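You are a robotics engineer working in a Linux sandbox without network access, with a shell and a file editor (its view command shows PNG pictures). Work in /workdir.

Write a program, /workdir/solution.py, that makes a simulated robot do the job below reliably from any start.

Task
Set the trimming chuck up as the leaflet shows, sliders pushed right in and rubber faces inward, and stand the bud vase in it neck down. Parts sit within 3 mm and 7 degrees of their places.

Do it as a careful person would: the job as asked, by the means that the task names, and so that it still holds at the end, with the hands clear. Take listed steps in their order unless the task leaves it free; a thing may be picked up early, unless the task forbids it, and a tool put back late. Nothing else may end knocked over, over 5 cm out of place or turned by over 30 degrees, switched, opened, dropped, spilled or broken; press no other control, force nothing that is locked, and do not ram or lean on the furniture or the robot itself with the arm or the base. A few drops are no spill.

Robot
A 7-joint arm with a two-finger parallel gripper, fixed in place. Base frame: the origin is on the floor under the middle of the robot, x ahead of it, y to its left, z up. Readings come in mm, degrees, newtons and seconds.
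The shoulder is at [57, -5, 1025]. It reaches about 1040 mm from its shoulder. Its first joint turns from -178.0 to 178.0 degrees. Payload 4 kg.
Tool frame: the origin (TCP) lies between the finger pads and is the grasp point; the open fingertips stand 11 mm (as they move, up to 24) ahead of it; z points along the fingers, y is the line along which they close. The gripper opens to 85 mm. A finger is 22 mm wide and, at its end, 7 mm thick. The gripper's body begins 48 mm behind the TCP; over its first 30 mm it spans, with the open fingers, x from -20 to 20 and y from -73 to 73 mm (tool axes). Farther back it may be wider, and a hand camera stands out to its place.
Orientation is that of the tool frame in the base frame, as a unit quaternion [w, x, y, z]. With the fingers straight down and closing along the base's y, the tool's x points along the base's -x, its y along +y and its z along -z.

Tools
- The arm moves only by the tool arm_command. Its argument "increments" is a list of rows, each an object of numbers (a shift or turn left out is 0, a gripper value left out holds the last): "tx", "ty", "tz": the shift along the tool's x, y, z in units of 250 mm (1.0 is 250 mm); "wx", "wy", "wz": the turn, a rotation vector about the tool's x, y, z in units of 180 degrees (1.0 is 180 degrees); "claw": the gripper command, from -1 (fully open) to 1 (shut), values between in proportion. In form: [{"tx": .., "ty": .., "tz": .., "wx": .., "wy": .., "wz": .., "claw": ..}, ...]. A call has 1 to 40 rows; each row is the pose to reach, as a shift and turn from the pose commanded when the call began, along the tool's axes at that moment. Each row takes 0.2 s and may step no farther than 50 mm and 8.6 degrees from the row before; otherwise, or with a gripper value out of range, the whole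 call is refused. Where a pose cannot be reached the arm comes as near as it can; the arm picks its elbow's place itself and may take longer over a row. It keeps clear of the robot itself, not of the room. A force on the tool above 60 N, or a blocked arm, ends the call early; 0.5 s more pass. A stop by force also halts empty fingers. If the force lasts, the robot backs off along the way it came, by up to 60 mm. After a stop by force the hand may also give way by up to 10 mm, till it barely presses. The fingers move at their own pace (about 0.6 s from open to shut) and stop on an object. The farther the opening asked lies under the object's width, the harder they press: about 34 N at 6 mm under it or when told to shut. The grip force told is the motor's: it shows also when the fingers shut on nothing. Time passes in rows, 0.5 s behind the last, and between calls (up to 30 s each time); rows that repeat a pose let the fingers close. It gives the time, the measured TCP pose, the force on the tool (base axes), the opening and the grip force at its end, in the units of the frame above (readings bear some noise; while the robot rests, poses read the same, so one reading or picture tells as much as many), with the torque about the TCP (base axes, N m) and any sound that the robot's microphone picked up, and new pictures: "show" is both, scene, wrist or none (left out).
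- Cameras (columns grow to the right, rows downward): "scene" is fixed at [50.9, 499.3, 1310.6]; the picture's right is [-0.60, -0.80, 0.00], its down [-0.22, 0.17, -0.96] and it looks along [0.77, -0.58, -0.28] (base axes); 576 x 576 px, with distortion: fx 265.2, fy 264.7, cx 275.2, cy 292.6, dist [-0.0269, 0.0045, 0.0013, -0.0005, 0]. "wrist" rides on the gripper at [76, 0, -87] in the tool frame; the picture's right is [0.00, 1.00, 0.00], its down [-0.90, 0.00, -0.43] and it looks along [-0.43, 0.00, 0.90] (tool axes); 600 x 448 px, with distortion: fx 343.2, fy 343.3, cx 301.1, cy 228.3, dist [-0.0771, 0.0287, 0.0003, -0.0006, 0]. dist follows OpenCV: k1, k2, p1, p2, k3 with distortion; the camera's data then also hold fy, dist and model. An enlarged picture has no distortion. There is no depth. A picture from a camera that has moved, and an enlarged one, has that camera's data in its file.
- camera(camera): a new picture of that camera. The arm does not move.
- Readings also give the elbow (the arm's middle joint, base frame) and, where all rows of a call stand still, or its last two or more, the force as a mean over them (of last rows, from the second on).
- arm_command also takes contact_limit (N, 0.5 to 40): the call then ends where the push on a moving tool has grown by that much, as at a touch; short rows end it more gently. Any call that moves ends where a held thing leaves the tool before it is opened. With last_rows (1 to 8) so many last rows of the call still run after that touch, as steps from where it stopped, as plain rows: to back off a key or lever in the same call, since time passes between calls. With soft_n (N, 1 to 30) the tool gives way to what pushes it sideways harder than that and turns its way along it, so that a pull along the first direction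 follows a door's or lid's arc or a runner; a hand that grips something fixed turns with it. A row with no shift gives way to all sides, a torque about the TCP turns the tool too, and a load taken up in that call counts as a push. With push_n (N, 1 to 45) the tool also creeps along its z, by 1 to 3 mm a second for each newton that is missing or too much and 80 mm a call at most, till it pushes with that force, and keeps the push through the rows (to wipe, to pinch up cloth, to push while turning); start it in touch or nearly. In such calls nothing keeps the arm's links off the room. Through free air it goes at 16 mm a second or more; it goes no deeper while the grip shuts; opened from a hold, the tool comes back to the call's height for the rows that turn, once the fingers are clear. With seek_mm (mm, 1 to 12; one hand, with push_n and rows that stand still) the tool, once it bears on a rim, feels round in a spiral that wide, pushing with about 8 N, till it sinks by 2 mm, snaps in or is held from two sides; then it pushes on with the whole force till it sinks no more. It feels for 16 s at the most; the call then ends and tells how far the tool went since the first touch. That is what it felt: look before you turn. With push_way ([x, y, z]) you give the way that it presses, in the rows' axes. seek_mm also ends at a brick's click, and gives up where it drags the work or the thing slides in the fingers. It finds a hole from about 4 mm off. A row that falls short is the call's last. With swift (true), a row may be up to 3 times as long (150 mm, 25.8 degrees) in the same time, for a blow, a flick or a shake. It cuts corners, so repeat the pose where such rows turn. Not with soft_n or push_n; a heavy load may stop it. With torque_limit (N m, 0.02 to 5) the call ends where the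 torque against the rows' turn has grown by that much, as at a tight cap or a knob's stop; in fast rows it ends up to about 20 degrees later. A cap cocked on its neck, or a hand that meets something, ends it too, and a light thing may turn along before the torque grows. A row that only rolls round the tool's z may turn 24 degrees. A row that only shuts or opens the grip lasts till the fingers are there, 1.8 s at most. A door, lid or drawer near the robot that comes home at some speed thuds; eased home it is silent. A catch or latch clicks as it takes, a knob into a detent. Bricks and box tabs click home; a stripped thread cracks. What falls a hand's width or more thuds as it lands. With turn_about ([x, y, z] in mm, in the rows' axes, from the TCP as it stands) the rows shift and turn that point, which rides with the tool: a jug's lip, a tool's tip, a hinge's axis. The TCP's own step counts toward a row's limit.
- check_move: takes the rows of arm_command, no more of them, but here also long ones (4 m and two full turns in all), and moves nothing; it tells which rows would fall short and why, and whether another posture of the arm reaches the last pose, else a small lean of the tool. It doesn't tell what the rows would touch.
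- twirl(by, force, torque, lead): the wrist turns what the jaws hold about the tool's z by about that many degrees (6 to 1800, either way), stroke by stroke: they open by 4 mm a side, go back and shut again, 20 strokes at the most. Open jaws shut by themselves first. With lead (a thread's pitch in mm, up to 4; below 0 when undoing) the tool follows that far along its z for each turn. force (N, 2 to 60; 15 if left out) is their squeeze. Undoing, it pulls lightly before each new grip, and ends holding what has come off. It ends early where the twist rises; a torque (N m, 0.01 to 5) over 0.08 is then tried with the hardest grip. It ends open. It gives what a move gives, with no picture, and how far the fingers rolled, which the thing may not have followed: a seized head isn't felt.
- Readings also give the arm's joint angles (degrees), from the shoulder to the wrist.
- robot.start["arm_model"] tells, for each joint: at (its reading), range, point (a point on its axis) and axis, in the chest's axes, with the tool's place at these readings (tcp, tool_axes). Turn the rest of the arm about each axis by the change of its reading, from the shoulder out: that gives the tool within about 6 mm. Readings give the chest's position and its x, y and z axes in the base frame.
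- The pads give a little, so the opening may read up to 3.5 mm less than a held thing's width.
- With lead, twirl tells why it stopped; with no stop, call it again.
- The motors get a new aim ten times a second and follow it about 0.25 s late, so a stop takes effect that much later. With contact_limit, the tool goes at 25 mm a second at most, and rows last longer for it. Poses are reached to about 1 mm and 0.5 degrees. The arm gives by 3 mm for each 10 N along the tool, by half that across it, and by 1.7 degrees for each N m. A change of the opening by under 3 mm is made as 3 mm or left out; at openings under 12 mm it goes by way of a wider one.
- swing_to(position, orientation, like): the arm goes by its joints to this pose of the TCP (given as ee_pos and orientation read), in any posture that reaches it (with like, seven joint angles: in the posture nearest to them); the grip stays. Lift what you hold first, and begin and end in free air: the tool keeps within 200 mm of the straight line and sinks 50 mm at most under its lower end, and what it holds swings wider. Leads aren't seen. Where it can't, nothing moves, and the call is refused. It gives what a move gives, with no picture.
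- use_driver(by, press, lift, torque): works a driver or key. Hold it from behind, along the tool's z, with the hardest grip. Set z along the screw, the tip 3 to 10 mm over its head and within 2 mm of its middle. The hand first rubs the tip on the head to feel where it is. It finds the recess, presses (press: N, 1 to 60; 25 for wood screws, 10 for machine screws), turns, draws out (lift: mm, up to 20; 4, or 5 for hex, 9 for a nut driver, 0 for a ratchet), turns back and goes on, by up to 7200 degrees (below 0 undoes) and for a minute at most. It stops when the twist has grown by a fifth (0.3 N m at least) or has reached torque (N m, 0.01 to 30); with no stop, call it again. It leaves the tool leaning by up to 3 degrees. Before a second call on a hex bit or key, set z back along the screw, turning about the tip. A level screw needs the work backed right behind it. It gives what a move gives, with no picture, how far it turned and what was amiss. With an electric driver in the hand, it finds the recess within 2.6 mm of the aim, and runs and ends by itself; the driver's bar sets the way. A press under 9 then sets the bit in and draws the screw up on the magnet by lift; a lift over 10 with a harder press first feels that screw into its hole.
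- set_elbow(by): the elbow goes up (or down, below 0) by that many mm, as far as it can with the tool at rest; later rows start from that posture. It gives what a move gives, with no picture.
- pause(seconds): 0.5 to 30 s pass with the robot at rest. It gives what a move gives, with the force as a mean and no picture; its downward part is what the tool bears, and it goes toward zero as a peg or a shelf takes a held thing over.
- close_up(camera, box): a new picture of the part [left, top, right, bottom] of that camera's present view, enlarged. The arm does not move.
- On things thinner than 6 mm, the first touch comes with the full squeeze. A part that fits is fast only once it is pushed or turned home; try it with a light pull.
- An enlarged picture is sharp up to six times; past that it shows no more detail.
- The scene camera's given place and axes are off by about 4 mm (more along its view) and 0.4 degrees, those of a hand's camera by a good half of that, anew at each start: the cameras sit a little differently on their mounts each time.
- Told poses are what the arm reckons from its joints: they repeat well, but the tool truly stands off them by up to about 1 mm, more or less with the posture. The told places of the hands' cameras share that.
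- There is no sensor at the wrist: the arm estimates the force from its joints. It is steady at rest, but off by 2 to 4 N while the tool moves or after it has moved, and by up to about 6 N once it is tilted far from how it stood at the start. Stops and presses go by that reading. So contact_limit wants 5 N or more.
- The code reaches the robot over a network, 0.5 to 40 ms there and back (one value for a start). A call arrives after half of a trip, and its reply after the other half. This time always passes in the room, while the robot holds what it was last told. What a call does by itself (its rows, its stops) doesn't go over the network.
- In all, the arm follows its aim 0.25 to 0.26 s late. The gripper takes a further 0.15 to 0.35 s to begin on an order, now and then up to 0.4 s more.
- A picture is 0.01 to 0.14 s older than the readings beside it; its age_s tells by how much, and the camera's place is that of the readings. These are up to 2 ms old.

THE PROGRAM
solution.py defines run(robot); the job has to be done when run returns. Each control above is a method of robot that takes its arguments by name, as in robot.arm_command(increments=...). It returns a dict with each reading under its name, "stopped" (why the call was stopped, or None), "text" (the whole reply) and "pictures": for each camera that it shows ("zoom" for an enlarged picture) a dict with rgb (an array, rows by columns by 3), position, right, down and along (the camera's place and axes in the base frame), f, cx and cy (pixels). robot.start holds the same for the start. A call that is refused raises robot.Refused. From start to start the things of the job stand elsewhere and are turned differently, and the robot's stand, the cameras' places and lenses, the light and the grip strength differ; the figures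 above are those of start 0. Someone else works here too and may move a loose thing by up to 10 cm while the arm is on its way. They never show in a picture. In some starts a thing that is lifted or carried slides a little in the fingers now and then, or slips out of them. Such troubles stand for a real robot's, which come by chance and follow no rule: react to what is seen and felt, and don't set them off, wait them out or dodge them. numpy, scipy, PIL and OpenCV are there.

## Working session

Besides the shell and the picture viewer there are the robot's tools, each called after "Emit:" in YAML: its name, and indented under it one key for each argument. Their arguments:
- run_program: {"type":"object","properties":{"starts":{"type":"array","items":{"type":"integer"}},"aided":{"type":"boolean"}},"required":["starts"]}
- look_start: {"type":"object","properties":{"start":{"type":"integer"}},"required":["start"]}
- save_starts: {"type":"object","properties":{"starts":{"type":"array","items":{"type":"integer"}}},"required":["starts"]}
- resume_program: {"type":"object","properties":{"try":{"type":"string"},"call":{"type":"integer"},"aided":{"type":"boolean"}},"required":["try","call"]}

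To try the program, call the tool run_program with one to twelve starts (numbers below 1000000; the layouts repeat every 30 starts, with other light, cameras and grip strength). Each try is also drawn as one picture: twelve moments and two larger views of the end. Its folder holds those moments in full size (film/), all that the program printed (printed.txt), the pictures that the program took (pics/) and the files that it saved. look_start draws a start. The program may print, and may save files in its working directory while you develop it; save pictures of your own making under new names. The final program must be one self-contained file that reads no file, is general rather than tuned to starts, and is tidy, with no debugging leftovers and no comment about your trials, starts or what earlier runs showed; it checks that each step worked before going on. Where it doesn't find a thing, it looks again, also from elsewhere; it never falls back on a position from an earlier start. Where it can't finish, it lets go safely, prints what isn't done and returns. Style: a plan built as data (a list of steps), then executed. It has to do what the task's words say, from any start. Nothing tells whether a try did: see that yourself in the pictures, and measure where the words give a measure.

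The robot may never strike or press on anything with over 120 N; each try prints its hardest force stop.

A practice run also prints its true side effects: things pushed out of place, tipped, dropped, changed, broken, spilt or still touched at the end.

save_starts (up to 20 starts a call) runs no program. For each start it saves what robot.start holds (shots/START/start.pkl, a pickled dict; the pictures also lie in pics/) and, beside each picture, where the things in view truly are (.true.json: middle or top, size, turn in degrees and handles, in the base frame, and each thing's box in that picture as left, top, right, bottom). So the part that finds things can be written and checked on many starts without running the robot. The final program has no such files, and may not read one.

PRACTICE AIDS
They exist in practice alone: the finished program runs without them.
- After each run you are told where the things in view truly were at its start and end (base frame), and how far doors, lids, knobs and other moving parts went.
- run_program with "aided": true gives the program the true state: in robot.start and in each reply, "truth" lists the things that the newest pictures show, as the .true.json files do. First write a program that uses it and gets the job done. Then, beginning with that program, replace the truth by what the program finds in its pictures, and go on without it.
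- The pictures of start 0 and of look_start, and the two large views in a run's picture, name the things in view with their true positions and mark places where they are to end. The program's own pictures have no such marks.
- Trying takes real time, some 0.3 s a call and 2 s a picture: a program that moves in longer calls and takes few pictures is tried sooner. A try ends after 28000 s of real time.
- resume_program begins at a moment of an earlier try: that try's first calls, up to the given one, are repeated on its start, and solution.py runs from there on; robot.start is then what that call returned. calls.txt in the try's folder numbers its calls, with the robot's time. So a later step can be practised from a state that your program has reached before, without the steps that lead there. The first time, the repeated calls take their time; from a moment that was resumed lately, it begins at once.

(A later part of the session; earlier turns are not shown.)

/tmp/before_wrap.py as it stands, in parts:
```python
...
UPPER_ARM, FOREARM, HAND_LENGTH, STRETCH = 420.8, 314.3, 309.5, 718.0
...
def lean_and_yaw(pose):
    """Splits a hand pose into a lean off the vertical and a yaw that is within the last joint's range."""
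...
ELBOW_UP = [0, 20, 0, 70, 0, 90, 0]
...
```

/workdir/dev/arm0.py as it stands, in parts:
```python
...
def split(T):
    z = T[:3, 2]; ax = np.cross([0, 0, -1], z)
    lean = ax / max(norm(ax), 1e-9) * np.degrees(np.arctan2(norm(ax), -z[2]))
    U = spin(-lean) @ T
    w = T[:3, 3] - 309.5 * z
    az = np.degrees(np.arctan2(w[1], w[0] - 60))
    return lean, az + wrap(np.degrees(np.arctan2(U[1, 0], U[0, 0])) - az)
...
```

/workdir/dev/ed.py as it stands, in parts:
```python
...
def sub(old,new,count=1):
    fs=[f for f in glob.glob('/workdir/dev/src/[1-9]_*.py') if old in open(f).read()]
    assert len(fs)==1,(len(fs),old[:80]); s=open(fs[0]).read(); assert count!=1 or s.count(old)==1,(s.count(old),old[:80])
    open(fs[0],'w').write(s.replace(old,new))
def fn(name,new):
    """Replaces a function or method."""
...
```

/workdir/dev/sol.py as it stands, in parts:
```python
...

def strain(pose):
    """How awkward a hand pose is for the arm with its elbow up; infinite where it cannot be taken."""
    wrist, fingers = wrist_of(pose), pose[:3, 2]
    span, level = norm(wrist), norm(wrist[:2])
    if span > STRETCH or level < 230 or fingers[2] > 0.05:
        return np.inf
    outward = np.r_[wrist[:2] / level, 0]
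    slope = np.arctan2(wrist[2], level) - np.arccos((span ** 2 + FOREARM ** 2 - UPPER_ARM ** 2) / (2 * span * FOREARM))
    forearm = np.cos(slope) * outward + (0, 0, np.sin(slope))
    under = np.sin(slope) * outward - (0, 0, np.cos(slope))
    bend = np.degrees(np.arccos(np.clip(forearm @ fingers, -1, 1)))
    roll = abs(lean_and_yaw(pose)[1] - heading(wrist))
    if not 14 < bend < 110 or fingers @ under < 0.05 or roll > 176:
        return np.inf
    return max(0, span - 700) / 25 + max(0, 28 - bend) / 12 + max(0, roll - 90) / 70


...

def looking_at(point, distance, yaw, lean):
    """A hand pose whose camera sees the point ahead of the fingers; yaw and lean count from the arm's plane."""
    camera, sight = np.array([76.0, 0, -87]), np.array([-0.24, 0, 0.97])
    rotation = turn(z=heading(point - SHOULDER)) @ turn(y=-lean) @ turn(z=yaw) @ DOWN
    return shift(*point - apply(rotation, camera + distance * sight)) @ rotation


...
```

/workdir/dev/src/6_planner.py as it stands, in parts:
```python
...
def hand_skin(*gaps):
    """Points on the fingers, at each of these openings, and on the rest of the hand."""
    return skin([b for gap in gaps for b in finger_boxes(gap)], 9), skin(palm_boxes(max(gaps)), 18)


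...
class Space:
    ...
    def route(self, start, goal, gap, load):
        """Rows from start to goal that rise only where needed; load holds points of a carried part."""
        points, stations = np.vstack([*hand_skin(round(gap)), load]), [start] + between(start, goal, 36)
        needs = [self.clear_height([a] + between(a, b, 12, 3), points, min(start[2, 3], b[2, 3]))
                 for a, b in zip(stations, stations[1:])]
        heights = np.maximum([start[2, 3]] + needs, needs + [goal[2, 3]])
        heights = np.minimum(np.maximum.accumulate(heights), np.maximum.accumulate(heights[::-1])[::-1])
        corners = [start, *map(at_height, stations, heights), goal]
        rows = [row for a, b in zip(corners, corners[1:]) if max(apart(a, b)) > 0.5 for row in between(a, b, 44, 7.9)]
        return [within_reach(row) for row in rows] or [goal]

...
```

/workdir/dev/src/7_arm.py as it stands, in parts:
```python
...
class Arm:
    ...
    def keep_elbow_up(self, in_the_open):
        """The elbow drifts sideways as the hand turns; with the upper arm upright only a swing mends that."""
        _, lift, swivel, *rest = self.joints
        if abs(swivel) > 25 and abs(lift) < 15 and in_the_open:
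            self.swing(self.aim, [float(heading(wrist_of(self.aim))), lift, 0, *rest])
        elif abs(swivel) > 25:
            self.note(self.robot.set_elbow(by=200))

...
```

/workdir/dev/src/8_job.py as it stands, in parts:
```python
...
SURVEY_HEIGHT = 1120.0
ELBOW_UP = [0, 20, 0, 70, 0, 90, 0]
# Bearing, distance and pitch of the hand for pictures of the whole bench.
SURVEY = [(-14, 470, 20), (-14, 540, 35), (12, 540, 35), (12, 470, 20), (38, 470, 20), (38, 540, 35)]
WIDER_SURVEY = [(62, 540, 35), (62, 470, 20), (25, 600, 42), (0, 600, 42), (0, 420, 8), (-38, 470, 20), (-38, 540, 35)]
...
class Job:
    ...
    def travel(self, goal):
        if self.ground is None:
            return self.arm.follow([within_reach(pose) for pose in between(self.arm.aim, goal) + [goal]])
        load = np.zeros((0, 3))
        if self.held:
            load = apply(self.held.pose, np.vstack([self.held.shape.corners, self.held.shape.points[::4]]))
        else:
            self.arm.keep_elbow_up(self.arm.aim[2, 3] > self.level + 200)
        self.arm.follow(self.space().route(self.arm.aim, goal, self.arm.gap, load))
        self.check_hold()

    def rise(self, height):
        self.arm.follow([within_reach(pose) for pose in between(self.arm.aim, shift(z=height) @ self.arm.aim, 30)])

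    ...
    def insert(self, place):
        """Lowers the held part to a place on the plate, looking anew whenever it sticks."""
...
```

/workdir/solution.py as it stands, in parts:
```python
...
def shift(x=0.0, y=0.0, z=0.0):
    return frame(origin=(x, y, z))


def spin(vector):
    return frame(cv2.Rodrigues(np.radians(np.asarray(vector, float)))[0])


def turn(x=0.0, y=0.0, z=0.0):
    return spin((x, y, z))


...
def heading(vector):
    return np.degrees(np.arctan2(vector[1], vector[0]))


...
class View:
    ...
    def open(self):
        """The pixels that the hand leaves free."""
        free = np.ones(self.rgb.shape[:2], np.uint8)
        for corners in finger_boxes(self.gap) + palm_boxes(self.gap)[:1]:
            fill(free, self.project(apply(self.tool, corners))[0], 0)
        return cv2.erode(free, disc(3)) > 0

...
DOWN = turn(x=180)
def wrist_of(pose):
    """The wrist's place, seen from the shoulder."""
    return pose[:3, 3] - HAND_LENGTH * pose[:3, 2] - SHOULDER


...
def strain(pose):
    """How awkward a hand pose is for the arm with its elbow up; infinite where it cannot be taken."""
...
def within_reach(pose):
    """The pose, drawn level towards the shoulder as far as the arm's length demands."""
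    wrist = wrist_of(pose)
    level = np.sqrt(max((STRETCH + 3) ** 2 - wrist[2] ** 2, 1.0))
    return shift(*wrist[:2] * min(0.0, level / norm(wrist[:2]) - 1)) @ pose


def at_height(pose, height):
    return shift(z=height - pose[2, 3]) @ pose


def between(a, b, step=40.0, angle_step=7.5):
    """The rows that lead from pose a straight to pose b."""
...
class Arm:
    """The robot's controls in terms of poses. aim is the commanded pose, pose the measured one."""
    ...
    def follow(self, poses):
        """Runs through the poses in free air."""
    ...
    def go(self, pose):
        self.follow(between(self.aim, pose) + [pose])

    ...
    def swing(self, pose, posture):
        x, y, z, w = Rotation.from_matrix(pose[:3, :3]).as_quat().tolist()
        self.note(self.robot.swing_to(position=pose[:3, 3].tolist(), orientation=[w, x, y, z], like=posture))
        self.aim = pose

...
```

Emit:
resume_program:
  try: "048_start244"
  call: 189

```text
start 244: the program crashed; ended at 323 s after 0 calls; force stops 0; side effects: none; picture: runs/058_start244/film.png
truly, at the start (base frame, mm): chuck plate middle [637.0, 165.0, 753.0], turned -94.0 degrees; chuck slider middle [448.0, 389.0, 758.0], turned 65.0 degrees; square rod middle [462.0, 4.0, 781.0], turned -98.0 degrees; chuck jaw middle [418.0, 163.0, 754.0], turned -56.0 degrees; chuck slider middle [687.0, 337.0, 758.0], turned 142.0 degrees; square rod middle [457.0, -32.0, 781.0], turned -98.0 degrees; chuck jaw middle [471.0, 333.0, 754.0], turned -147.0 degrees; chuck slider middle [619.0, 372.0, 758.0], turned 156.0 degrees; square rod middle [452.0, -67.0, 781.0], turned -98.0 degrees; chuck jaw middle [551.0, 328.0, 754.0], turned -114.0 degrees; upturned bud vase middle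 [586.0, -32.0, 793.0], turned -145.0 degrees; red thumb nut middle [560.0, -315.0, 876.0], turned -90.0 degrees; rod block middle [457.0, -32.0, 752.0], turned -98.0 degrees; bisque collar middle [645.0, -40.0, 755.0], turned -90.0 degrees; torn screen middle [650.0, -220.0, 760.0], turned -90.0 degrees; brush bridge middle [560.0, -400.0, 853.0], turned -90.0 degrees
truly, at the end (base frame, mm): chuck plate middle [637.0, 165.0, 753.0], turned -94.0 degrees; chuck slider middle [580.0, 169.0, 770.0], turned -4.0 degrees; square rod middle [462.0, 4.0, 781.0], turned -98.0 degrees; chuck jaw middle [418.0, 163.0, 754.0], turned -56.0 degrees; chuck slider middle [661.0, 114.0, 770.0], turned 115.0 degrees; square rod middle [457.0, -32.0, 781.0], turned -98.0 degrees; chuck jaw middle [471.0, 333.0, 754.0], turned -147.0 degrees; chuck slider middle [668.0, 211.0, 770.0], turned -124.0 degrees; square rod middle [452.0, -67.0, 781.0], turned -98.0 degrees; chuck jaw middle [551.0, 328.0, 754.0], turned -114.0 degrees; upturned bud vase middle [586.0, -32.0, 793.0], turned -145.0 degrees; bisque collar middle [645.0, -40.0, 755.0], turned -90.0 degrees; rod block middle [457.0, -32.0, 752.0], turned -98.0 degrees; leaflet middle [879.0, 176.0, 873.0], turned -89.0 degrees; torn screen middle [650.0, -220.0, 760.0], turned -90.0 degrees
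Traceback (most recent call last):
  File "solution.py", line 1222, in run
    arm = Arm(robot)
  File "solution.py", line 1139, in __init__
    self.camera = Camera(inv(self.pose) @ picture_pose(robot.start['pictures']['wrist']))
                                                       ~~~~~~~~~~~~~~~~~~~~~~~^^^^^^^^^
KeyError: 'wrist'
```

```bash
cd /workdir; sed -i "s/^    arm = Arm(robot)$/    robot.start['pictures'] = robot.camera(camera='wrist')['pictures']; arm = Arm(robot)/" solution.py; tail -15 solution.py | head -4; cat dev/build.py
```

```text
# ------------------------------------------------------------------------------------------ job
def run(robot):
    robot.start['pictures'] = robot.camera(camera='wrist')['pictures']; arm = Arm(robot)
    print(arm.joints, arm.aim[:3,3])
import glob,sys,os
D=os.path.dirname(os.path.abspath(__file__))
def source(): return ''.join(open(f).read() for f in sorted(glob.glob(D+'/src/[1-9]_*.py'))).rstrip()+'\n'
if __name__=='__main__':
    s=source()
    if 'final' not in sys.argv:
        s+=open(D+'/log.py').read()
        if sys.argv[1:2]==['random']: s+='CHANCE, MOST = %s, %s\n'%('dict(%s)'%sys.argv[2],sys.argv[3])+open(D+'/drop2.py').read()+''.join(a+'\n' for a in sys.argv[4:])
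        elif len(sys.argv)>1: s+='DROPS = %r\n'%{(a.split(':')[0],int(a.split(':')[1])):float(a.split(':')[2]) for a in sys.argv[1:]}+open(D+'/drop.py').read()
    else: s=''.join(l for l in s.splitlines(True) if not l.strip().startswith('trace('))
    open(D+'/../solution.py','w').write(s); print(len(s.split('\n')),'lines')
```

Emit:
resume_program:
  try: "048_start244"
  call: 168

```text
start 244: the program ran to its end; ended at 297 s after 5 calls; force stops 0; side effects: none; picture: runs/059_start244/film.png
truly, at the start (base frame, mm): chuck plate middle [637.0, 165.0, 753.0], turned -94.0 degrees; chuck slider middle [448.0, 389.0, 758.0], turned 65.0 degrees; square rod middle [462.0, 4.0, 781.0], turned -98.0 degrees; chuck jaw middle [418.0, 163.0, 754.0], turned -56.0 degrees; chuck slider middle [687.0, 337.0, 758.0], turned 142.0 degrees; square rod middle [457.0, -32.0, 781.0], turned -98.0 degrees; chuck jaw middle [471.0, 333.0, 754.0], turned -147.0 degrees; chuck slider middle [619.0, 372.0, 758.0], turned 156.0 degrees; square rod middle [452.0, -67.0, 781.0], turned -98.0 degrees; chuck jaw middle [551.0, 328.0, 754.0], turned -114.0 degrees; upturned bud vase middle [586.0, -32.0, 793.0], turned -145.0 degrees; red thumb nut middle [560.0, -315.0, 876.0], turned -90.0 degrees; rod block middle [457.0, -32.0, 752.0], turned -98.0 degrees; bisque collar middle [645.0, -40.0, 755.0], turned -90.0 degrees; torn screen middle [650.0, -220.0, 760.0], turned -90.0 degrees; brush bridge middle [560.0, -400.0, 853.0], turned -90.0 degrees
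truly, at the end (base frame, mm): chuck plate middle [637.0, 165.0, 753.0], turned -94.0 degrees; chuck slider middle [580.0, 169.0, 770.0], turned -4.0 degrees; square rod middle [462.0, 4.0, 781.0], turned -98.0 degrees; chuck jaw middle [418.0, 163.0, 754.0], turned -56.0 degrees; chuck slider middle [661.0, 114.0, 770.0], turned 115.0 degrees; square rod middle [457.0, -32.0, 781.0], turned -98.0 degrees; chuck jaw middle [471.0, 333.0, 754.0], turned -147.0 degrees; chuck slider middle [668.0, 211.0, 770.0], turned -124.0 degrees; square rod middle [452.0, -67.0, 781.0], turned -98.0 degrees; chuck jaw middle [551.0, 328.0, 754.0], turned -114.0 degrees; upturned bud vase middle [586.0, -32.0, 793.0], turned -145.0 degrees; red thumb nut middle [560.0, -315.0, 876.0], turned -90.0 degrees; brush bridge middle [560.0, -400.0, 853.0], turned -90.0 degrees; new screen middle [560.0, -400.0, 827.0], turned -90.0 degrees; red thumb nut middle [560.0, -485.0, 876.0], turned -90.0 degrees; torn screen middle [650.0, -220.0, 760.0], turned -90.0 degrees
[-88.8, 25.0, -102.4, 95.3, -145.6, -72.9, 149.9] [ 456.  -113.6 1122.7]
risen [-88.4, 25.1, -102.1, 95.6, -145.4, -72.7, 149.6]
strain inf
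direct [-32.0, 7.2, -13.7, 103.9, -14.0, 4.2, 16.1]
as is [-32.0, 7.2, -13.7, 103.9, -14.0, 4.2, 16.1]
then [-32.0, 7.2, -13.7, 103.9, -14.0, 4.2, 16.1]
```

Emit:
resume_program:
  try: "048_start244"
  call: 189

```text
start 244: the program crashed; ended at 324 s after 2 calls; force stops 0; side effects: none; picture: runs/060_start244/film.png
truly, at the start (base frame, mm): chuck plate middle [637.0, 165.0, 753.0], turned -94.0 degrees; chuck slider middle [448.0, 389.0, 758.0], turned 65.0 degrees; square rod middle [462.0, 4.0, 781.0], turned -98.0 degrees; chuck jaw middle [418.0, 163.0, 754.0], turned -56.0 degrees; chuck slider middle [687.0, 337.0, 758.0], turned 142.0 degrees; square rod middle [457.0, -32.0, 781.0], turned -98.0 degrees; chuck jaw middle [471.0, 333.0, 754.0], turned -147.0 degrees; chuck slider middle [619.0, 372.0, 758.0], turned 156.0 degrees; square rod middle [452.0, -67.0, 781.0], turned -98.0 degrees; chuck jaw middle [551.0, 328.0, 754.0], turned -114.0 degrees; upturned bud vase middle [586.0, -32.0, 793.0], turned -145.0 degrees; red thumb nut middle [560.0, -315.0, 876.0], turned -90.0 degrees; rod block middle [457.0, -32.0, 752.0], turned -98.0 degrees; bisque collar middle [645.0, -40.0, 755.0], turned -90.0 degrees; torn screen middle [650.0, -220.0, 760.0], turned -90.0 degrees; brush bridge middle [560.0, -400.0, 853.0], turned -90.0 degrees
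truly, at the end (base frame, mm): chuck plate middle [637.0, 165.0, 753.0], turned -94.0 degrees; chuck slider middle [580.0, 169.0, 770.0], turned -4.0 degrees; square rod middle [462.0, 4.0, 781.0], turned -98.0 degrees; chuck jaw middle [418.0, 163.0, 754.0], turned -56.0 degrees; chuck slider middle [661.0, 114.0, 770.0], turned 115.0 degrees; square rod middle [457.0, -32.0, 781.0], turned -98.0 degrees; chuck jaw middle [471.0, 333.0, 754.0], turned -147.0 degrees; chuck slider middle [668.0, 211.0, 770.0], turned -124.0 degrees; square rod middle [452.0, -67.0, 781.0], turned -98.0 degrees; chuck jaw middle [551.0, 328.0, 754.0], turned -114.0 degrees; upturned bud vase middle [586.0, -32.0, 793.0], turned -145.0 degrees; bisque collar middle [645.0, -40.0, 755.0], turned -90.0 degrees; rod block middle [457.0, -32.0, 752.0], turned -98.0 degrees; leaflet middle [879.0, 176.0, 873.0], turned -89.0 degrees
[-17.4, 77.0, -120.0, 87.6, -89.3, -111.5, 175.2] [581.8 150.8 988. ]
Traceback (most recent call last):
  File "solution.py", line 1224, in run
    arm.follow([within_reach(p) for p in between(arm.aim, at_height(arm.aim, 1120), 30)])
    ~~~~~~~~~~^^^^^^^^^^^^^^^^^^^^^^^^^^^^^^^^^^^^^^^^^^^^^^^^^^^^^^^^^^^^^^^^^^^^^^^^^^^
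  File "solution.py", line 1163, in follow
    self.send(part)
    ~~~~~~~~~^^^^^^
  File "solution.py", line 1155, in send
    raise Trouble(stop)
<run_path>.Trouble: a pose is out of reach
```

```bash
cd /workdir; cp -r dev/src dev/src_bak_045; (sed -n '1,/^# -* job$/p' dev/final_045.py; cat <<'E'
def run(robot):
    robot.start['pictures'] = robot.camera(camera='wrist')['pictures']; arm = Arm(robot)
    print(arm.joints, arm.aim[:3,3])
    if arm.aim[2,3] < 955:
        arm.follow([within_reach(p) for p in between(arm.aim, at_height(arm.aim, 955), 30)])
    print('risen', arm.joints)
    bearing = float(heading(wrist_of(arm.aim)))
    straight = turn(z=bearing) @ shift(600, 0, 1170) @ DOWN @ turn(y=52)
    print('strain', strain(straight))
    for name, like in (('as is', None), ('then', [bearing, 0, 0, 100, 0, 20, 0])):
        try:
            arm.swing(straight, like or arm.joints)
            print(name, arm.joints)
        except robot.Refused as e:
            print(name, 'refused', e)
    arm.go(turn(z=-14) @ shift(470, 0, 1120) @ DOWN @ turn(y=20))
    print(arm.joints)
E
) > solution.py
```

```text
(no output)
```

Emit:
resume_program:
  try: "048_start244"
  call: 189

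```text
start 244: the program ran to its end; ended at 338 s after 4 calls; force stops 0; side effects: none; picture: runs/061_start244/film.png
truly, at the start (base frame, mm): chuck plate middle [637.0, 165.0, 753.0], turned -94.0 degrees; chuck slider middle [448.0, 389.0, 758.0], turned 65.0 degrees; square rod middle [462.0, 4.0, 781.0], turned -98.0 degrees; chuck jaw middle [418.0, 163.0, 754.0], turned -56.0 degrees; chuck slider middle [687.0, 337.0, 758.0], turned 142.0 degrees; square rod middle [457.0, -32.0, 781.0], turned -98.0 degrees; chuck jaw middle [471.0, 333.0, 754.0], turned -147.0 degrees; chuck slider middle [619.0, 372.0, 758.0], turned 156.0 degrees; square rod middle [452.0, -67.0, 781.0], turned -98.0 degrees; chuck jaw middle [551.0, 328.0, 754.0], turned -114.0 degrees; upturned bud vase middle [586.0, -32.0, 793.0], turned -145.0 degrees; red thumb nut middle [560.0, -315.0, 876.0], turned -90.0 degrees; rod block middle [457.0, -32.0, 752.0], turned -98.0 degrees; bisque collar middle [645.0, -40.0, 755.0], turned -90.0 degrees; torn screen middle [650.0, -220.0, 760.0], turned -90.0 degrees; brush bridge middle [560.0, -400.0, 853.0], turned -90.0 degrees
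truly, at the end (base frame, mm): chuck plate middle [637.0, 165.0, 753.0], turned -94.0 degrees; chuck slider middle [580.0, 169.0, 770.0], turned -4.0 degrees; square rod middle [462.0, 4.0, 781.0], turned -98.0 degrees; chuck jaw middle [418.0, 163.0, 754.0], turned -56.0 degrees; chuck slider middle [661.0, 114.0, 770.0], turned 115.0 degrees; square rod middle [457.0, -32.0, 781.0], turned -98.0 degrees; chuck jaw middle [471.0, 333.0, 754.0], turned -147.0 degrees; chuck slider middle [668.0, 211.0, 770.0], turned -124.0 degrees; square rod middle [452.0, -67.0, 781.0], turned -98.0 degrees; chuck jaw middle [551.0, 328.0, 754.0], turned -114.0 degrees; upturned bud vase middle [586.0, -32.0, 793.0], turned -145.0 degrees; red thumb nut middle [560.0, -315.0, 876.0], turned -90.0 degrees; rod block middle [457.0, -32.0, 752.0], turned -98.0 degrees; brush bridge middle [560.0, -400.0, 853.0], turned -90.0 degrees; bisque collar middle [645.0, -40.0, 755.0], turned -90.0 degrees; new screen middle [560.0, -400.0, 827.0], turned -90.0 degrees
[-17.4, 77.0, -120.0, 87.6, -89.3, -111.5, 175.2] [581.8 150.8 988. ]
risen [-17.4, 77.0, -120.0, 87.6, -89.3, -111.5, 175.2]
strain 0.4633146544710769
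as is [-31.1, 58.2, -125.0, 105.3, -82.4, -91.2, 113.6]
then [4.3, -0.1, -14.6, 105.9, 5.9, 22.4, -7.3]
[-11.9, -0.9, 5.1, 97.3, -1.1, 63.7, 3.2]
```

Emit:
resume_program:
  try: "048_start244"
  call: 166

```text
start 244: the program ran to its end; ended at 297 s after 5 calls; force stops 0; side effects: none; picture: runs/062_start244/film.png
truly, at the start (base frame, mm): chuck plate middle [637.0, 165.0, 753.0], turned -94.0 degrees; chuck slider middle [448.0, 389.0, 758.0], turned 65.0 degrees; square rod middle [462.0, 4.0, 781.0], turned -98.0 degrees; chuck jaw middle [418.0, 163.0, 754.0], turned -56.0 degrees; chuck slider middle [687.0, 337.0, 758.0], turned 142.0 degrees; square rod middle [457.0, -32.0, 781.0], turned -98.0 degrees; chuck jaw middle [471.0, 333.0, 754.0], turned -147.0 degrees; chuck slider middle [619.0, 372.0, 758.0], turned 156.0 degrees; square rod middle [452.0, -67.0, 781.0], turned -98.0 degrees; chuck jaw middle [551.0, 328.0, 754.0], turned -114.0 degrees; upturned bud vase middle [586.0, -32.0, 793.0], turned -145.0 degrees; red thumb nut middle [560.0, -315.0, 876.0], turned -90.0 degrees; rod block middle [457.0, -32.0, 752.0], turned -98.0 degrees; bisque collar middle [645.0, -40.0, 755.0], turned -90.0 degrees; torn screen middle [650.0, -220.0, 760.0], turned -90.0 degrees; brush bridge middle [560.0, -400.0, 853.0], turned -90.0 degrees
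truly, at the end (base frame, mm): chuck plate middle [636.0, 165.0, 753.0], turned -94.0 degrees; chuck slider middle [580.0, 169.0, 770.0], turned -4.0 degrees; square rod middle [462.0, 4.0, 781.0], turned -98.0 degrees; chuck jaw middle [418.0, 163.0, 754.0], turned -56.0 degrees; chuck slider middle [669.0, 95.0, 770.0], turned 115.0 degrees; square rod middle [457.0, -32.0, 781.0], turned -98.0 degrees; chuck jaw middle [471.0, 333.0, 754.0], turned -147.0 degrees; chuck slider middle [668.0, 211.0, 770.0], turned -124.0 degrees; square rod middle [452.0, -67.0, 781.0], turned -98.0 degrees; chuck jaw middle [551.0, 328.0, 754.0], turned -114.0 degrees; upturned bud vase middle [586.0, -32.0, 793.0], turned -145.0 degrees; red thumb nut middle [560.0, -315.0, 876.0], turned -90.0 degrees; rod block middle [457.0, -32.0, 752.0], turned -98.0 degrees; brush bridge middle [560.0, -400.0, 853.0], turned -90.0 degrees; bisque collar middle [645.0, -40.0, 755.0], turned -90.0 degrees; new screen middle [560.0, -400.0, 827.0], turned -90.0 degrees
[23.6, 57.7, -17.1, 72.1, -116.8, -76.6, 50.8] [661.2 112.9 850.6]
risen [22.7, 49.6, -19.2, 67.8, -119.7, -84.3, 60.6]
strain 0.42686893089751354
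as is [-77.3, -5.3, -106.5, 103.9, -13.7, 22.7, 10.2]
then [22.2, 1.0, -15.7, 104.6, 11.8, 23.1, -14.3]
[-3.3, -1.3, 13.7, 97.6, -1.1, 63.7, 3.6]
```

View /workdir/runs/062_start244/film.png

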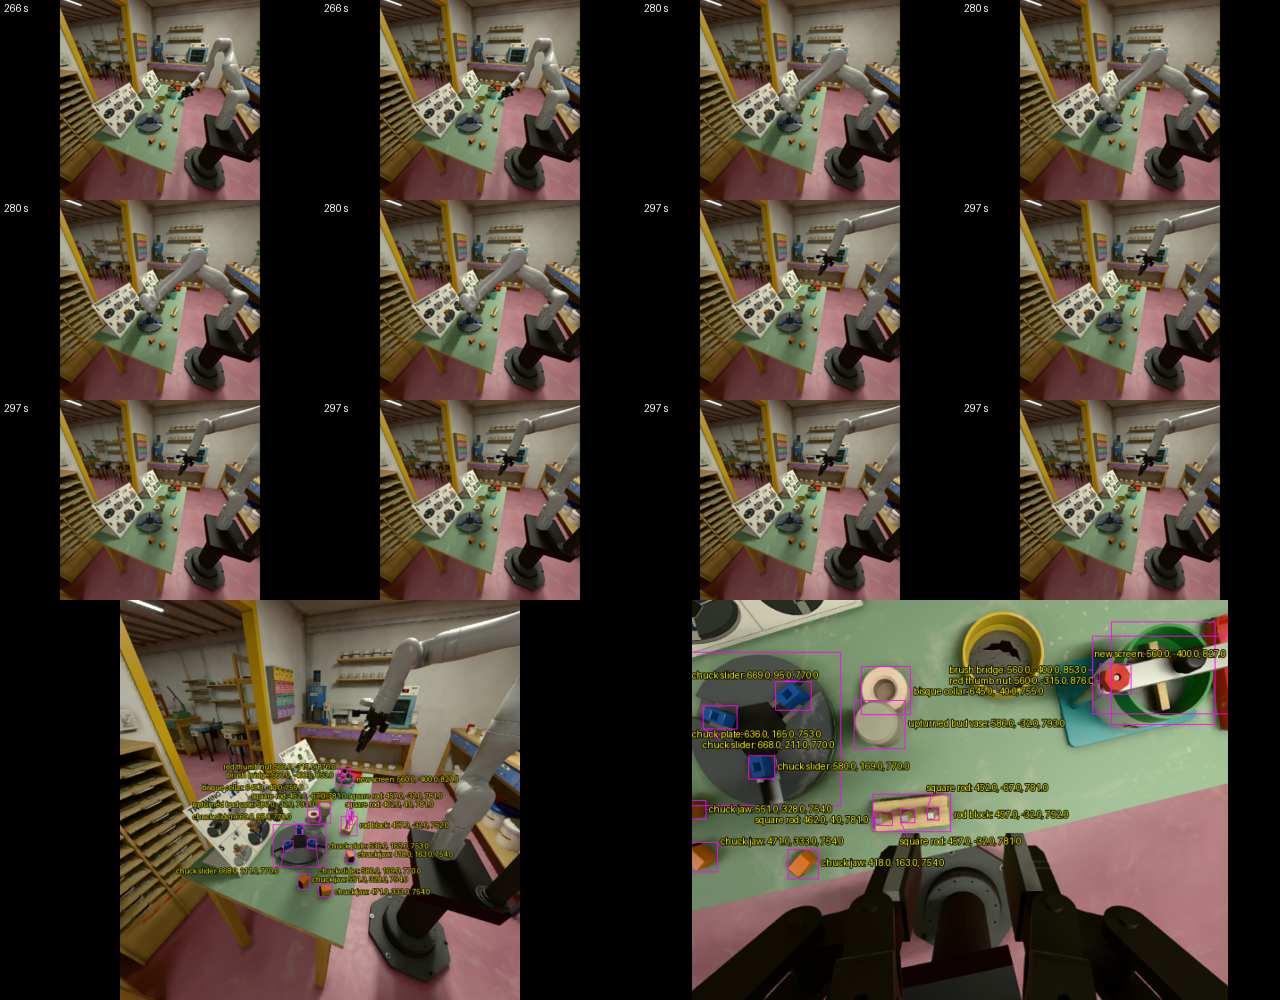

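```bash
cd /workdir; tail -8 runs/062_start244/calls.txt; ls runs/062_start244/film runs/062_start244/pics | head -40
```

```text
164 279.3 s arm_command
165 280.3 s arm_command
166 280.4 s close_up
167 280.4 s camera
168 281.7 s arm_command
169 288.2 s swing_to
170 294.1 s swing_to
171 297.3 s arm_command
runs/062_start244/film:
00_266s.png
01_266s.png
02_280s.png
03_280s.png
04_280s.png
05_280s.png
06_297s.png
07_297s.png
08_297s.png
09_297s.png
10_297s.png
11_297s.png

runs/062_start244/pics:
203_zoom.json
203_zoom.png
204_wrist.json
204_wrist.png
```

```bash
cd /workdir; cat dev/ed.py; python3 - <<'E'
import sys; sys.path.insert(0,'dev')
from ed import *
fn('strain', '''def strain(pose):
    """How awkward a hand pose is for the arm with its elbow up; infinite where it cannot be taken."""
    wrist = wrist_of(pose)
    if norm(wrist) > STRETCH or norm(wrist[:2]) < 230 or pose[2, 2] > 0.05:
        return np.inf
    bend, roll = wrist_bend(pose), abs(lean_and_yaw(pose)[1] - heading(wrist))
    if not 14 < bend < 110 or roll > 176:
        return np.inf
    return max(0, norm(wrist) - 700) / 25 + max(0, 28 - bend) / 12 + max(0, roll - 90) / 70
''')
sub('''def strain(pose):''', '''def wrist_bend(pose):
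    """The angle between forearm and fingers with the elbow up; 0 unless the fingers point below the forearm's line."""
    wrist, fingers = wrist_of(pose), pose[:3, 2]
    span, level = min(norm(wrist), STRETCH), norm(wrist[:2])
    outward = np.r_[wrist[:2] / level, 0]
    slope = np.arctan2(wrist[2], level) - np.arccos((span ** 2 + FOREARM ** 2 - UPPER_ARM ** 2) / (2 * span * FOREARM))
    forearm = np.cos(slope) * outward + (0, 0, np.sin(slope))
    under = np.sin(slope) * outward - (0, 0, np.cos(slope))
    return np.degrees(np.arccos(np.clip(forearm @ fingers, -1, 1))) if fingers @ under >= 0.05 else 0.0


def strain(pose):''')
sub('''def looking_at(point''', '''def way_points(start, goal):
    """Poses from start to goal; the hand is set upright midway where the wrist would straighten and might fold over."""
    poses = [start] + between(start, goal, 36)
    bends = [wrist_bend(pose) for pose in poses]
    if min(bends) > min(24, bends[0] - 2, bends[-1] - 2):
        return poses
    worst = poses[np.argmin(bends)]
    upright = shift(*worst[:3, 3]) @ turn(z=lean_and_yaw(worst)[1]) @ DOWN
    return [start] + between(start, upright, 36) + between(upright, goal, 36)


def looking_at(point''')
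sub('''points, stations = np.vstack([*hand_skin(round(gap)), load]), [start] + between(start, goal, 36)''',
    '''points, stations = np.vstack([*hand_skin(round(gap)), load]), way_points(start, goal)''')
sub('''            self.arm.keep_elbow_up(self.arm.aim[2, 3] > self.level + 200)
''','''            self.mend_posture()
''')
sub('''    def rise(self, height):''','''    def mend_posture(self):
        """Swings back a wrist that has folded over, where it is nearly straight, and keeps the elbow up."""
        arm, in_the_open = self.arm, self.level + 200
        if arm.joints[5] < 0:
            self.rise(max(0, in_the_open - arm.aim[2, 3]))
            pose = turn(z=heading(wrist_of(arm.aim))) @ WRIST_STRETCHED
            for posture in (arm.joints, ELBOW_UP):
                arm.swing(pose, posture)
        arm.keep_elbow_up(arm.aim[2, 3] > in_the_open)

    def rise(self, height):''')
sub('''ELBOW_UP = [0, 20, 0, 70, 0, 90, 0]
''','''ELBOW_UP = [0, 20, 0, 70, 0, 90, 0]
WRIST_STRETCHED = shift(600, 0, 1170) @ DOWN @ turn(y=52)
''')
E
python3 dev/build.py; diff -r dev/src_bak_045 dev/src; awk 'length>120' dev/src/*.py | grep -v trace
```

```text
import glob
def sub(old,new,count=1):
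    fs=[f for f in glob.glob('/workdir/dev/src/[1-9]_*.py') if old in open(f).read()]
    assert len(fs)==1,(len(fs),old[:80]); s=open(fs[0]).read(); assert count!=1 or s.count(old)==1,(s.count(old),old[:80])
    open(fs[0],'w').write(s.replace(old,new))
def fn(name,new):
    """Replaces a function or method."""
    import re
    hit=[]
    for f in glob.glob('/workdir/dev/src/[1-9]_*.py'):
        s=open(f).read()
        for m in re.finditer(r'^( *)def %s\('%name,s,re.M): hit.append((f,s,m))
    assert len(hit)==1,(name,len(hit)); f,s,m=hit[0]; ind=len(m[1])
    lines=s[m.start():].split('\n'); n=1
    while n<len(lines) and (not lines[n].strip() or len(lines[n])-len(lines[n].lstrip())>ind): n+=1
    while not lines[n-1].strip(): n-=1
    rest='\n'.join(lines[n:])
    open(f,'w').write(s[:m.start()]+(new.strip('\n')+'\n'+rest if new else rest.lstrip('\n')))
1930 lines
diff -r dev/src_bak_045/5_reach.py dev/src/5_reach.py
22,23c22,23
< def strain(pose):
<     """How awkward a hand pose is for the arm with its elbow up; infinite where it cannot be taken."""
---
> def wrist_bend(pose):
>     """The angle between forearm and fingers with the elbow up; 0 unless the fingers point below the forearm's line."""
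25,27c25
<     span, level = norm(wrist), norm(wrist[:2])
<     if span > STRETCH or level < 230 or fingers[2] > 0.05:
<         return np.inf
---
>     span, level = min(norm(wrist), STRETCH), norm(wrist[:2])
32,34c30,39
<     bend = np.degrees(np.arccos(np.clip(forearm @ fingers, -1, 1)))
<     roll = abs(lean_and_yaw(pose)[1] - heading(wrist))
<     if not 14 < bend < 110 or fingers @ under < 0.05 or roll > 176:
---
>     return np.degrees(np.arccos(np.clip(forearm @ fingers, -1, 1))) if fingers @ under >= 0.05 else 0.0
> 
> 
> def strain(pose):
>     """How awkward a hand pose is for the arm with its elbow up; infinite where it cannot be taken."""
>     wrist = wrist_of(pose)
>     if norm(wrist) > STRETCH or norm(wrist[:2]) < 230 or pose[2, 2] > 0.05:
>         return np.inf
>     bend, roll = wrist_bend(pose), abs(lean_and_yaw(pose)[1] - heading(wrist))
>     if not 14 < bend < 110 or roll > 176:
36c41
<     return max(0, span - 700) / 25 + max(0, 28 - bend) / 12 + max(0, roll - 90) / 70
---
>     return max(0, norm(wrist) - 700) / 25 + max(0, 28 - bend) / 12 + max(0, roll - 90) / 70
56a62,72
> 
> 
> def way_points(start, goal):
>     """Poses from start to goal; the hand is set upright midway where the wrist would straighten and might fold over."""
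>     poses = [start] + between(start, goal, 36)
>     bends = [wrist_bend(pose) for pose in poses]
>     if min(bends) > min(24, bends[0] - 2, bends[-1] - 2):
>         return poses
>     worst = poses[np.argmin(bends)]
>     upright = shift(*worst[:3, 3]) @ turn(z=lean_and_yaw(worst)[1]) @ DOWN
>     return [start] + between(start, upright, 36) + between(upright, goal, 36)
diff -r dev/src_bak_045/6_planner.py dev/src/6_planner.py
124c124
<         points, stations = np.vstack([*hand_skin(round(gap)), load]), [start] + between(start, goal, 36)
---
>         points, stations = np.vstack([*hand_skin(round(gap)), load]), way_points(start, goal)
diff -r dev/src_bak_045/8_job.py dev/src/8_job.py
4a5
> WRIST_STRETCHED = shift(600, 0, 1170) @ DOWN @ turn(y=52)
88c89
<             self.arm.keep_elbow_up(self.arm.aim[2, 3] > self.level + 200)
---
>             self.mend_posture()
90a92,101
> 
>     def mend_posture(self):
>         """Swings back a wrist that has folded over, where it is nearly straight, and keeps the elbow up."""
>         arm, in_the_open = self.arm, self.level + 200
>         if arm.joints[5] < 0:
>             self.rise(max(0, in_the_open - arm.aim[2, 3]))
>             pose = turn(z=heading(wrist_of(arm.aim))) @ WRIST_STRETCHED
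>             for posture in (arm.joints, ELBOW_UP):
>                 arm.swing(pose, posture)
>         arm.keep_elbow_up(arm.aim[2, 3] > in_the_open)
```

```bash
cd /workdir; cat > /tmp/c.py <<'E'
import sys; sys.path.insert(0,'/workdir')
import importlib.util
src=open('/workdir/solution.py').read().split('def run(robot)')[0]
exec(src)
rng=np.random.default_rng(0)
def rnd():
    while True:
        r,b=rng.uniform(380,760),rng.uniform(-35,45)
        lean=rng.choice([0,15,30,45,60]); d=rng.uniform(0,360)
        p=turn(z=b)@shift(r,0,rng.uniform(810,1000))@spin(lean*np.array([np.cos(d),np.sin(d),0]))@turn(z=rng.uniform(0,360))@DOWN
        if strain(p)<1.5: return p
n=d=bad0=bad1=0; rolls=0
for _ in range(1500):
    a,b=rnd(),rnd()
    direct=[a]+between(a,b,36); w=way_points(a,b)
    m0=min(map(wrist_bend,direct)); m1=min(map(wrist_bend,w))
    n+=1; d+=len(w)!=len(direct) or m0!=m1; bad0+=m0<12; bad1+=m1<12
    rolls+=max(abs(np.diff([lean_and_yaw(p)[1] for p in w])))>30
print(n,'detours',d,'near singular before',bad0,'after',bad1,'roll jumps',rolls)
E
python3 /tmp/c.py
```

```text
1500 detours 47 near singular before 24 after 1 roll jumps 0
```

```bash
cd /workdir; cat dev/log.py; python3 dev/build.py; cat >> solution.py <<'E'

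_swing = Arm.swing
def swing(self, pose, posture):
    before = self.joints
    _swing(self, pose, posture)
    print('swing', before, '->', self.joints)
Arm.swing = swing
_wp = way_points
def way_points(a, b):
    w = _wp(a, b)
    if len(w) != len(between(a, b, 36)) + 1: print('detour', a[:3, 3].round(), b[:3, 3].round())
    return w
E
```

```text
# ---- development wrapper (not part of the final program)
import pickle as _pk, traceback as _tb
_TR = []
def trace(*a):
    def f(x):
        if isinstance(x, Thing):
            name = {PLATE: 'chuck plate', SLIDER: 'chuck slider', ROD: 'square rod', JAW: 'chuck jaw', BLOCK: 'rod block', VASE: 'upturned bud vase'}[x.shape]
            T = [o for o in _ROBOT.truth if o['name'] == name]
            tilt = np.degrees(np.arccos(min(1, abs(x.pose[2, 2]))))
            if not T: return '%s@%s' % (name.split()[-1], f(x.middle))
            o = min(T, key=lambda o: norm(o['centre'] - x.middle))
            return '%s-true%s t%.0f/%.0f' % (name.split()[-1], f(x.middle - o['centre']), tilt, o['tilt'])
        if isinstance(x, np.ndarray): return '[' + ' '.join('%.1f' % v for v in x.ravel()) + ']'
        return '%.2f' % x if isinstance(x, (float, np.floating)) else str(x)
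    if not _TR: _TR.append(open('trace.txt', 'w'))
    _TR[0].write('%3d ' % _ROBOT.n + ' '.join(map(f, a)) + '\n'); _TR[0].flush()
class _Log:
    n = -1
    def __init__(s, robot):
        s._r = robot; s.start = robot.start; s.Refused = robot.Refused; s.f = open('log.pkl', 'wb'); s.last = robot.start
        s._put('start', {}, robot.start)
    def _put(s, name, kw, r):
        r = dict(r); s.last = r; s.n += 1
        if r.get('truth') or not s.n: s.truth = r.get('truth') or []
        if r.get('pictures'):
            r['pictures'] = {k: {**p, 'rgb': cv2.imencode('.png', p['rgb'])[1]} for k, p in r['pictures'].items()}
        _pk.dump((name, kw, r), s.f); s.f.flush()
    def __getattr__(s, name):
        def call(**kw):
            r = getattr(s._r, name)(**kw); s._put(name, kw, r); return r
        return call
_run = run
def run(robot):
    global _ROBOT
    if 'wrist' not in (robot.start.get('pictures') or {}): robot.start['pictures'] = robot.camera(camera='wrist')['pictures']
    _ROBOT = _Log(robot)
    _run(_ROBOT)
_vinit = View.__init__
def _vi(self, *a): _vinit(self, *a); self.call = _ROBOT.n
View.__init__ = _vi
_cf = closest_fit
def closest_fit(views, guesses, others):
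    with open('cases.pkl', 'ab') as f:
        _pk.dump(([v.call for v in views], [(g.shape.name, g.pose, s) for g, s in guesses], [(o.shape.name, o.pose) for o in others],
                  views[0].camera.offset, views[0].camera.gain), f)
    return _cf(views, guesses, others)
_sv = Job.survey
def _survey(self):
    _sv(self)
    with open('states.pkl', 'ab') as f:
        _pk.dump((_ROBOT.n, self.ground.astype(np.float16) if 0 else self.ground, self.top, self.bare, self.plate.pose, self.block and self.block.pose,
                  [(t.shape.name, t.pose) for t in self.loose], {(s.name, k): p for (s, k), p in self.fitted.items()}), f)
Job.survey = _survey
1930 lines
```

Emit:
resume_program:
  try: "048_start244"
  call: 129

```text
start 244: the program ran to its end; ended at 594 s after 258 calls; force stops 0; side effects: none; picture: runs/063_start244/film.png
truly, at the start (base frame, mm): chuck plate middle [637.0, 165.0, 753.0], turned -94.0 degrees; chuck slider middle [448.0, 389.0, 758.0], turned 65.0 degrees; square rod middle [462.0, 4.0, 781.0], turned -98.0 degrees; chuck jaw middle [418.0, 163.0, 754.0], turned -56.0 degrees; chuck slider middle [687.0, 337.0, 758.0], turned 142.0 degrees; square rod middle [457.0, -32.0, 781.0], turned -98.0 degrees; chuck jaw middle [471.0, 333.0, 754.0], turned -147.0 degrees; chuck slider middle [619.0, 372.0, 758.0], turned 156.0 degrees; square rod middle [452.0, -67.0, 781.0], turned -98.0 degrees; chuck jaw middle [551.0, 328.0, 754.0], turned -114.0 degrees; upturned bud vase middle [586.0, -32.0, 793.0], turned -145.0 degrees; red thumb nut middle [560.0, -315.0, 876.0], turned -90.0 degrees; rod block middle [457.0, -32.0, 752.0], turned -98.0 degrees; bisque collar middle [645.0, -40.0, 755.0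], turned -90.0 degrees; torn screen middle [650.0, -220.0, 760.0], turned -90.0 degrees; brush bridge middle [560.0, -400.0, 853.0], turned -90.0 degrees
truly, at the end (base frame, mm): chuck plate middle [637.0, 165.0, 753.0], turned -94.0 degrees; chuck slider middle [579.0, 169.0, 770.0], turned -3.0 degrees; chuck jaw middle [664.0, 202.0, 836.0], turned 56.0 degrees; chuck slider middle [661.0, 114.0, 770.0], turned 115.0 degrees; square rod middle [580.0, 169.0, 803.0], turned -93.0 degrees; chuck jaw middle [590.0, 169.0, 835.0], turned 177.0 degrees; chuck slider middle [669.0, 210.0, 770.0], turned -124.0 degrees; square rod middle [669.0, 210.0, 803.0], turned -34.0 degrees; chuck jaw middle [658.0, 122.0, 836.0], turned -71.0 degrees; upturned bud vase middle [636.0, 165.0, 820.0], turned -110.0 degrees; leaflet middle [879.0, 176.0, 873.0], turned -89.0 degrees; bisque collar middle [645.0, -40.0, 755.0], turned -90.0 degrees; rod block middle [457.0, -32.0, 752.0], turned -98.0 degrees
swing [28.7, 2.2, -16.1, 100.9, 6.4, 42.6, -9.8] -> [-3.4, 14.6, -4.4, 75.9, 1.2, 89.3, -0.8]
swing [17.9, 2.6, -27.4, 100.8, 7.3, 42.4, -10.6] -> [32.2, 1.9, -12.3, 101.3, 5.8, 42.2, -9.4]
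swing [-3.1, -3.3, 30.0, 131.2, 4.4, 26.7, -4.1] -> [-25.6, -2.2, 8.4, 130.6, 0.9, 26.6, -0.6]
detour [ 417. -266.  813.] [671.  92. 832.]
swing [-47.3, -0.5, -29.7, 96.9, -1.7, 63.2, 4.2] -> [-47.0, -0.4, -29.6, 96.7, -1.6, 63.3, 3.9]
swing [-45.9, 0.7, -29.1, 102.4, -2.0, 42.3, 4.1] -> [-45.9, 0.6, -29.1, 102.6, -2.0, 41.9, 4.1]
swing [-27.9, 1.1, -42.4, 102.4, 3.2, 41.8, -4.0] -> [-28.0, 1.0, -42.3, 102.5, 2.8, 41.7, -3.5]
swing [-27.8, -0.1, -41.2, 96.5, 0.3, 63.4, -1.6] -> [-27.8, 0.0, -41.3, 96.3, 0.5, 63.5, -1.7]
swing [-8.1, 3.8, -55.8, 94.1, 7.0, 64.0, -10.9] -> [22.2, 1.5, -22.8, 94.9, 3.2, 63.7, -7.8]
Trouble: stopped in row 8: the held thing left the tool; the commanded pose is now the measured one.
Done: the chuck is set up and the vase stands in it.
```

```bash
cd /workdir; cat >> solution.py <<'E'
def way_points(a, b):
    return [a] + between(a, b, 36)
E
```

```text
(no output)
```

Emit:
resume_program:
  try: "048_start244"
  call: 129

```text
start 244: the program ran to its end; ended at 526 s after 219 calls; force stops 0; side effects: none; picture: runs/064_start244/film.png
truly, at the start (base frame, mm): chuck plate middle [637.0, 165.0, 753.0], turned -94.0 degrees; chuck slider middle [448.0, 389.0, 758.0], turned 65.0 degrees; square rod middle [462.0, 4.0, 781.0], turned -98.0 degrees; chuck jaw middle [418.0, 163.0, 754.0], turned -56.0 degrees; chuck slider middle [687.0, 337.0, 758.0], turned 142.0 degrees; square rod middle [457.0, -32.0, 781.0], turned -98.0 degrees; chuck jaw middle [471.0, 333.0, 754.0], turned -147.0 degrees; chuck slider middle [619.0, 372.0, 758.0], turned 156.0 degrees; square rod middle [452.0, -67.0, 781.0], turned -98.0 degrees; chuck jaw middle [551.0, 328.0, 754.0], turned -114.0 degrees; upturned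 bud vase middle [586.0, -32.0, 793.0], turned -145.0 degrees; red thumb nut middle [560.0, -315.0, 876.0], turned -90.0 degrees; rod block middle [457.0, -32.0, 752.0], turned -98.0 degrees; bisque collar middle [645.0, -40.0, 755.0], turned -90.0 degrees; torn screen middle [650.0, -220.0, 760.0], turned -90.0 degrees; brush bridge middle [560.0, -400.0, 853.0], turned -90.0 degrees
truly, at the end (base frame, mm): chuck plate middle [637.0, 165.0, 753.0], turned -94.0 degrees; chuck slider middle [581.0, 169.0, 770.0], turned -4.0 degrees; chuck jaw middle [664.0, 203.0, 836.0], turned 55.0 degrees; chuck slider middle [662.0, 114.0, 770.0], turned 116.0 degrees; square rod middle [581.0, 169.0, 803.0], turned -94.0 degrees; chuck jaw middle [590.0, 169.0, 836.0], turned 176.0 degrees; chuck slider middle [669.0, 211.0, 770.0], turned -125.0 degrees; square rod middle [669.0, 210.0, 803.0], turned -35.0 degrees; chuck jaw middle [658.0, 122.0, 836.0], turned -64.0 degrees; upturned bud vase middle [637.0, 164.0, 820.0], turned -146.0 degrees; leaflet middle [879.0, 176.0, 873.0], turned -89.0 degrees; bisque collar middle [645.0, -40.0, 755.0], turned -90.0 degrees; rod block middle [457.0, -32.0, 752.0], turned -98.0 degrees
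swing [28.7, 2.2, -16.1, 100.9, 6.4, 42.6, -9.8] -> [-3.3, 14.4, -4.3, 76.1, 1.1, 89.2, -0.9]
swing [18.2, 2.6, -27.3, 100.8, 7.8, 42.5, -11.3] -> [32.9, 1.9, -11.9, 101.3, 6.2, 42.3, -10.1]
swing [-2.6, -3.3, 30.6, 131.2, 4.2, 26.6, -3.8] -> [-28.5, -1.9, 5.5, 130.5, 0.6, 26.5, -0.5]
swing [24.0, 50.8, -20.0, 67.8, -120.7, -84.3, 58.7] -> [-78.9, -4.9, -110.2, 103.5, -12.0, 23.1, 8.7]
swing [-78.9, -4.9, -110.2, 103.5, -12.0, 23.1, 8.7] -> [25.8, 1.1, -13.5, 104.5, 11.4, 23.0, -14.0]
Done: the chuck is set up and the vase stands in it.
```

```bash
cd /workdir; cat dev/chk.py; grep -E "confirm|inspect|TROUBLE|STEP|lowered" runs/063_start244/trace.txt | tail -42; ls runs/063_start244/pics | tail -8
```

```text
"""stdin: lines 'start: plate x y yaw | s x y z yaw ; ... ' -> errors of the true end poses"""
import sys,numpy as np
R={'s':(56,770.2),'r':(56,803.2),'j':(48,836.2),'v':(0,820)}
for l in sys.stdin:
    if not l.strip(): continue
    name,rest=l.split(':'); parts=[p.split() for p in rest.split(';')]
    px,py,pa=map(float,parts[0][1:]); worst={}
    for k,*n in parts[1:]:
        x,y,z,a=map(float,n); r,h=R[k]
        e,d=min((np.linalg.norm([x-px-r*np.cos(np.radians(d)),y-py-r*np.sin(np.radians(d)),z-h]),d) for d in pa-90+np.arange(3)*120)
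        m={'s':180,'r':90,'j':360,'v':1}[k]; da=abs((a-d+m/2)%m-m/2) if k!='v' else 0
        worst.setdefault(k,[]).append((e,da))
    print(name,'  '.join('%s n%d %.1fmm %.0fdeg'%(k,len(v),*np.max(v,0)) for k,v in sorted(worst.items())))
 98 lowered True [-0.2 0.4 -1.2]
101 confirm 0 0.90 [-0.1 -0.5 -0.1] [0.7 0.2 -0.4] rod@[667.6 209.6 801.1]
101 STEP stand a rod in slider 2
114 lowered True [0.2 -0.5 -0.8]
117 confirm 1 0.80 [-0.0 -0.5 -0.1] [0.7 0.0 -0.5] rod@[579.8 169.0 801.9]
117 STEP stand a rod in slider 3
131 lowered True [-0.1 -0.3 0.3]
134 confirm 2 0.83 [-0.2 0.0 -0.0] [-0.0 -0.2 0.2] rod@[659.7 113.9 801.8]
134 STEP put a jaw on rod 1, rubber face inward
147 lowered True [0.8 0.2 -0.5]
150 confirm 0 0.64 [-1.5 -0.9 -0.0] [-0.1 -4.9 -1.0] jaw@[662.4 201.0 834.5]
150 STEP put a jaw on rod 2, rubber face inward
163 lowered True [0.8 0.2 0.9]
166 confirm 1 0.92 [-1.2 -1.1 0.1] [-0.0 -4.5 0.3] jaw@[588.8 168.8 834.9]
166 STEP put a jaw on rod 3, rubber face inward
179 lowered True [1.4 -0.4 0.2]
182 confirm 2 0.92 [-0.7 0.5 0.1] [0.2 -4.3 -0.2] jaw@[656.7 121.6 835.0]
182 STEP stand the vase neck down between the jaws
192 TROUBLE Trouble stopped in row 8: the held thing left the tool; the commanded pose is now the measured one
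214 inspect jaw 0 0.90 [-1.7 -1.2 0.2] [-0.4 -5.1 -0.1]
214 inspect jaw 1 0.73 [0.6 -0.9 0.3] [-0.0 -3.5 3.6]
214 inspect jaw 2 0.91 [-2.0 0.7 0.4] [0.7 -3.5 -2.8]
214 inspect rod 0 0.46 [0.4 0.2 -0.0] [-0.2 0.4 -0.1]
214 inspect rod 1 0.75 [0.1 -0.3 -0.0] [0.2 0.1 0.3]
214 inspect rod 2 0.67 [-1.2 0.7 -0.0] [-0.7 -1.3 -0.2]
214 inspect slider 0 0.81 [-0.1 -0.1 -0.1] [-0.1 0.2 -0.8]
214 inspect slider 1 0.70 [1.9 -0.6 0.1] [-0.1 -0.1 -0.1]
214 inspect slider 2 0.70 [0.2 -0.2 -0.3] [-0.0 -0.0 -2.9]
220 STEP stand the vase neck down between the jaws
244 lowered True [0.2 0.3 0.9]
247 confirm 0 0.77 [0.4 0.2 0.4] [0.0 0.1 0.0] vase@[635.3 165.0 818.8]
248 confirm 0 0.77 [0.3 0.2 0.6] [-0.1 0.3 0.0] vase@[635.4 165.0 819.4]
258 inspect vase 0 0.90 [0.2 0.3 -0.2] [-0.1 -0.1 -0.0]
258 inspect jaw 0 0.89 [-1.0 -1.2 -0.2] [-0.6 -4.5 0.7]
258 inspect jaw 1 0.93 [-0.7 -0.6 -0.2] [-0.8 -5.1 1.3]
258 inspect jaw 2 0.88 [-0.8 1.0 0.3] [0.5 -2.1 -6.2]
258 inspect rod 0 0.56 [0.4 0.3 -0.0] [-0.3 0.4 -0.1]
258 inspect rod 1 0.50 [0.5 -0.3 -0.0] [0.3 0.5 0.1]
258 inspect rod 2 0.89 [-0.5 0.8 -0.0] [-0.7 -0.4 0.0]
258 inspect slider 0 0.79 [0.2 -0.1 0.1] [-0.0 0.2 -0.8]
258 inspect slider 1 0.80 [2.0 -0.3 -0.1] [-0.0 -0.1 1.1]
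258 inspect slider 2 0.80 [0.1 0.3 -0.2] [-0.1 -0.4 0.1]
425_zoom.json
425_zoom.png
427_zoom.json
427_zoom.png
430_zoom.json
430_zoom.png
432_zoom.json
432_zoom.png
```

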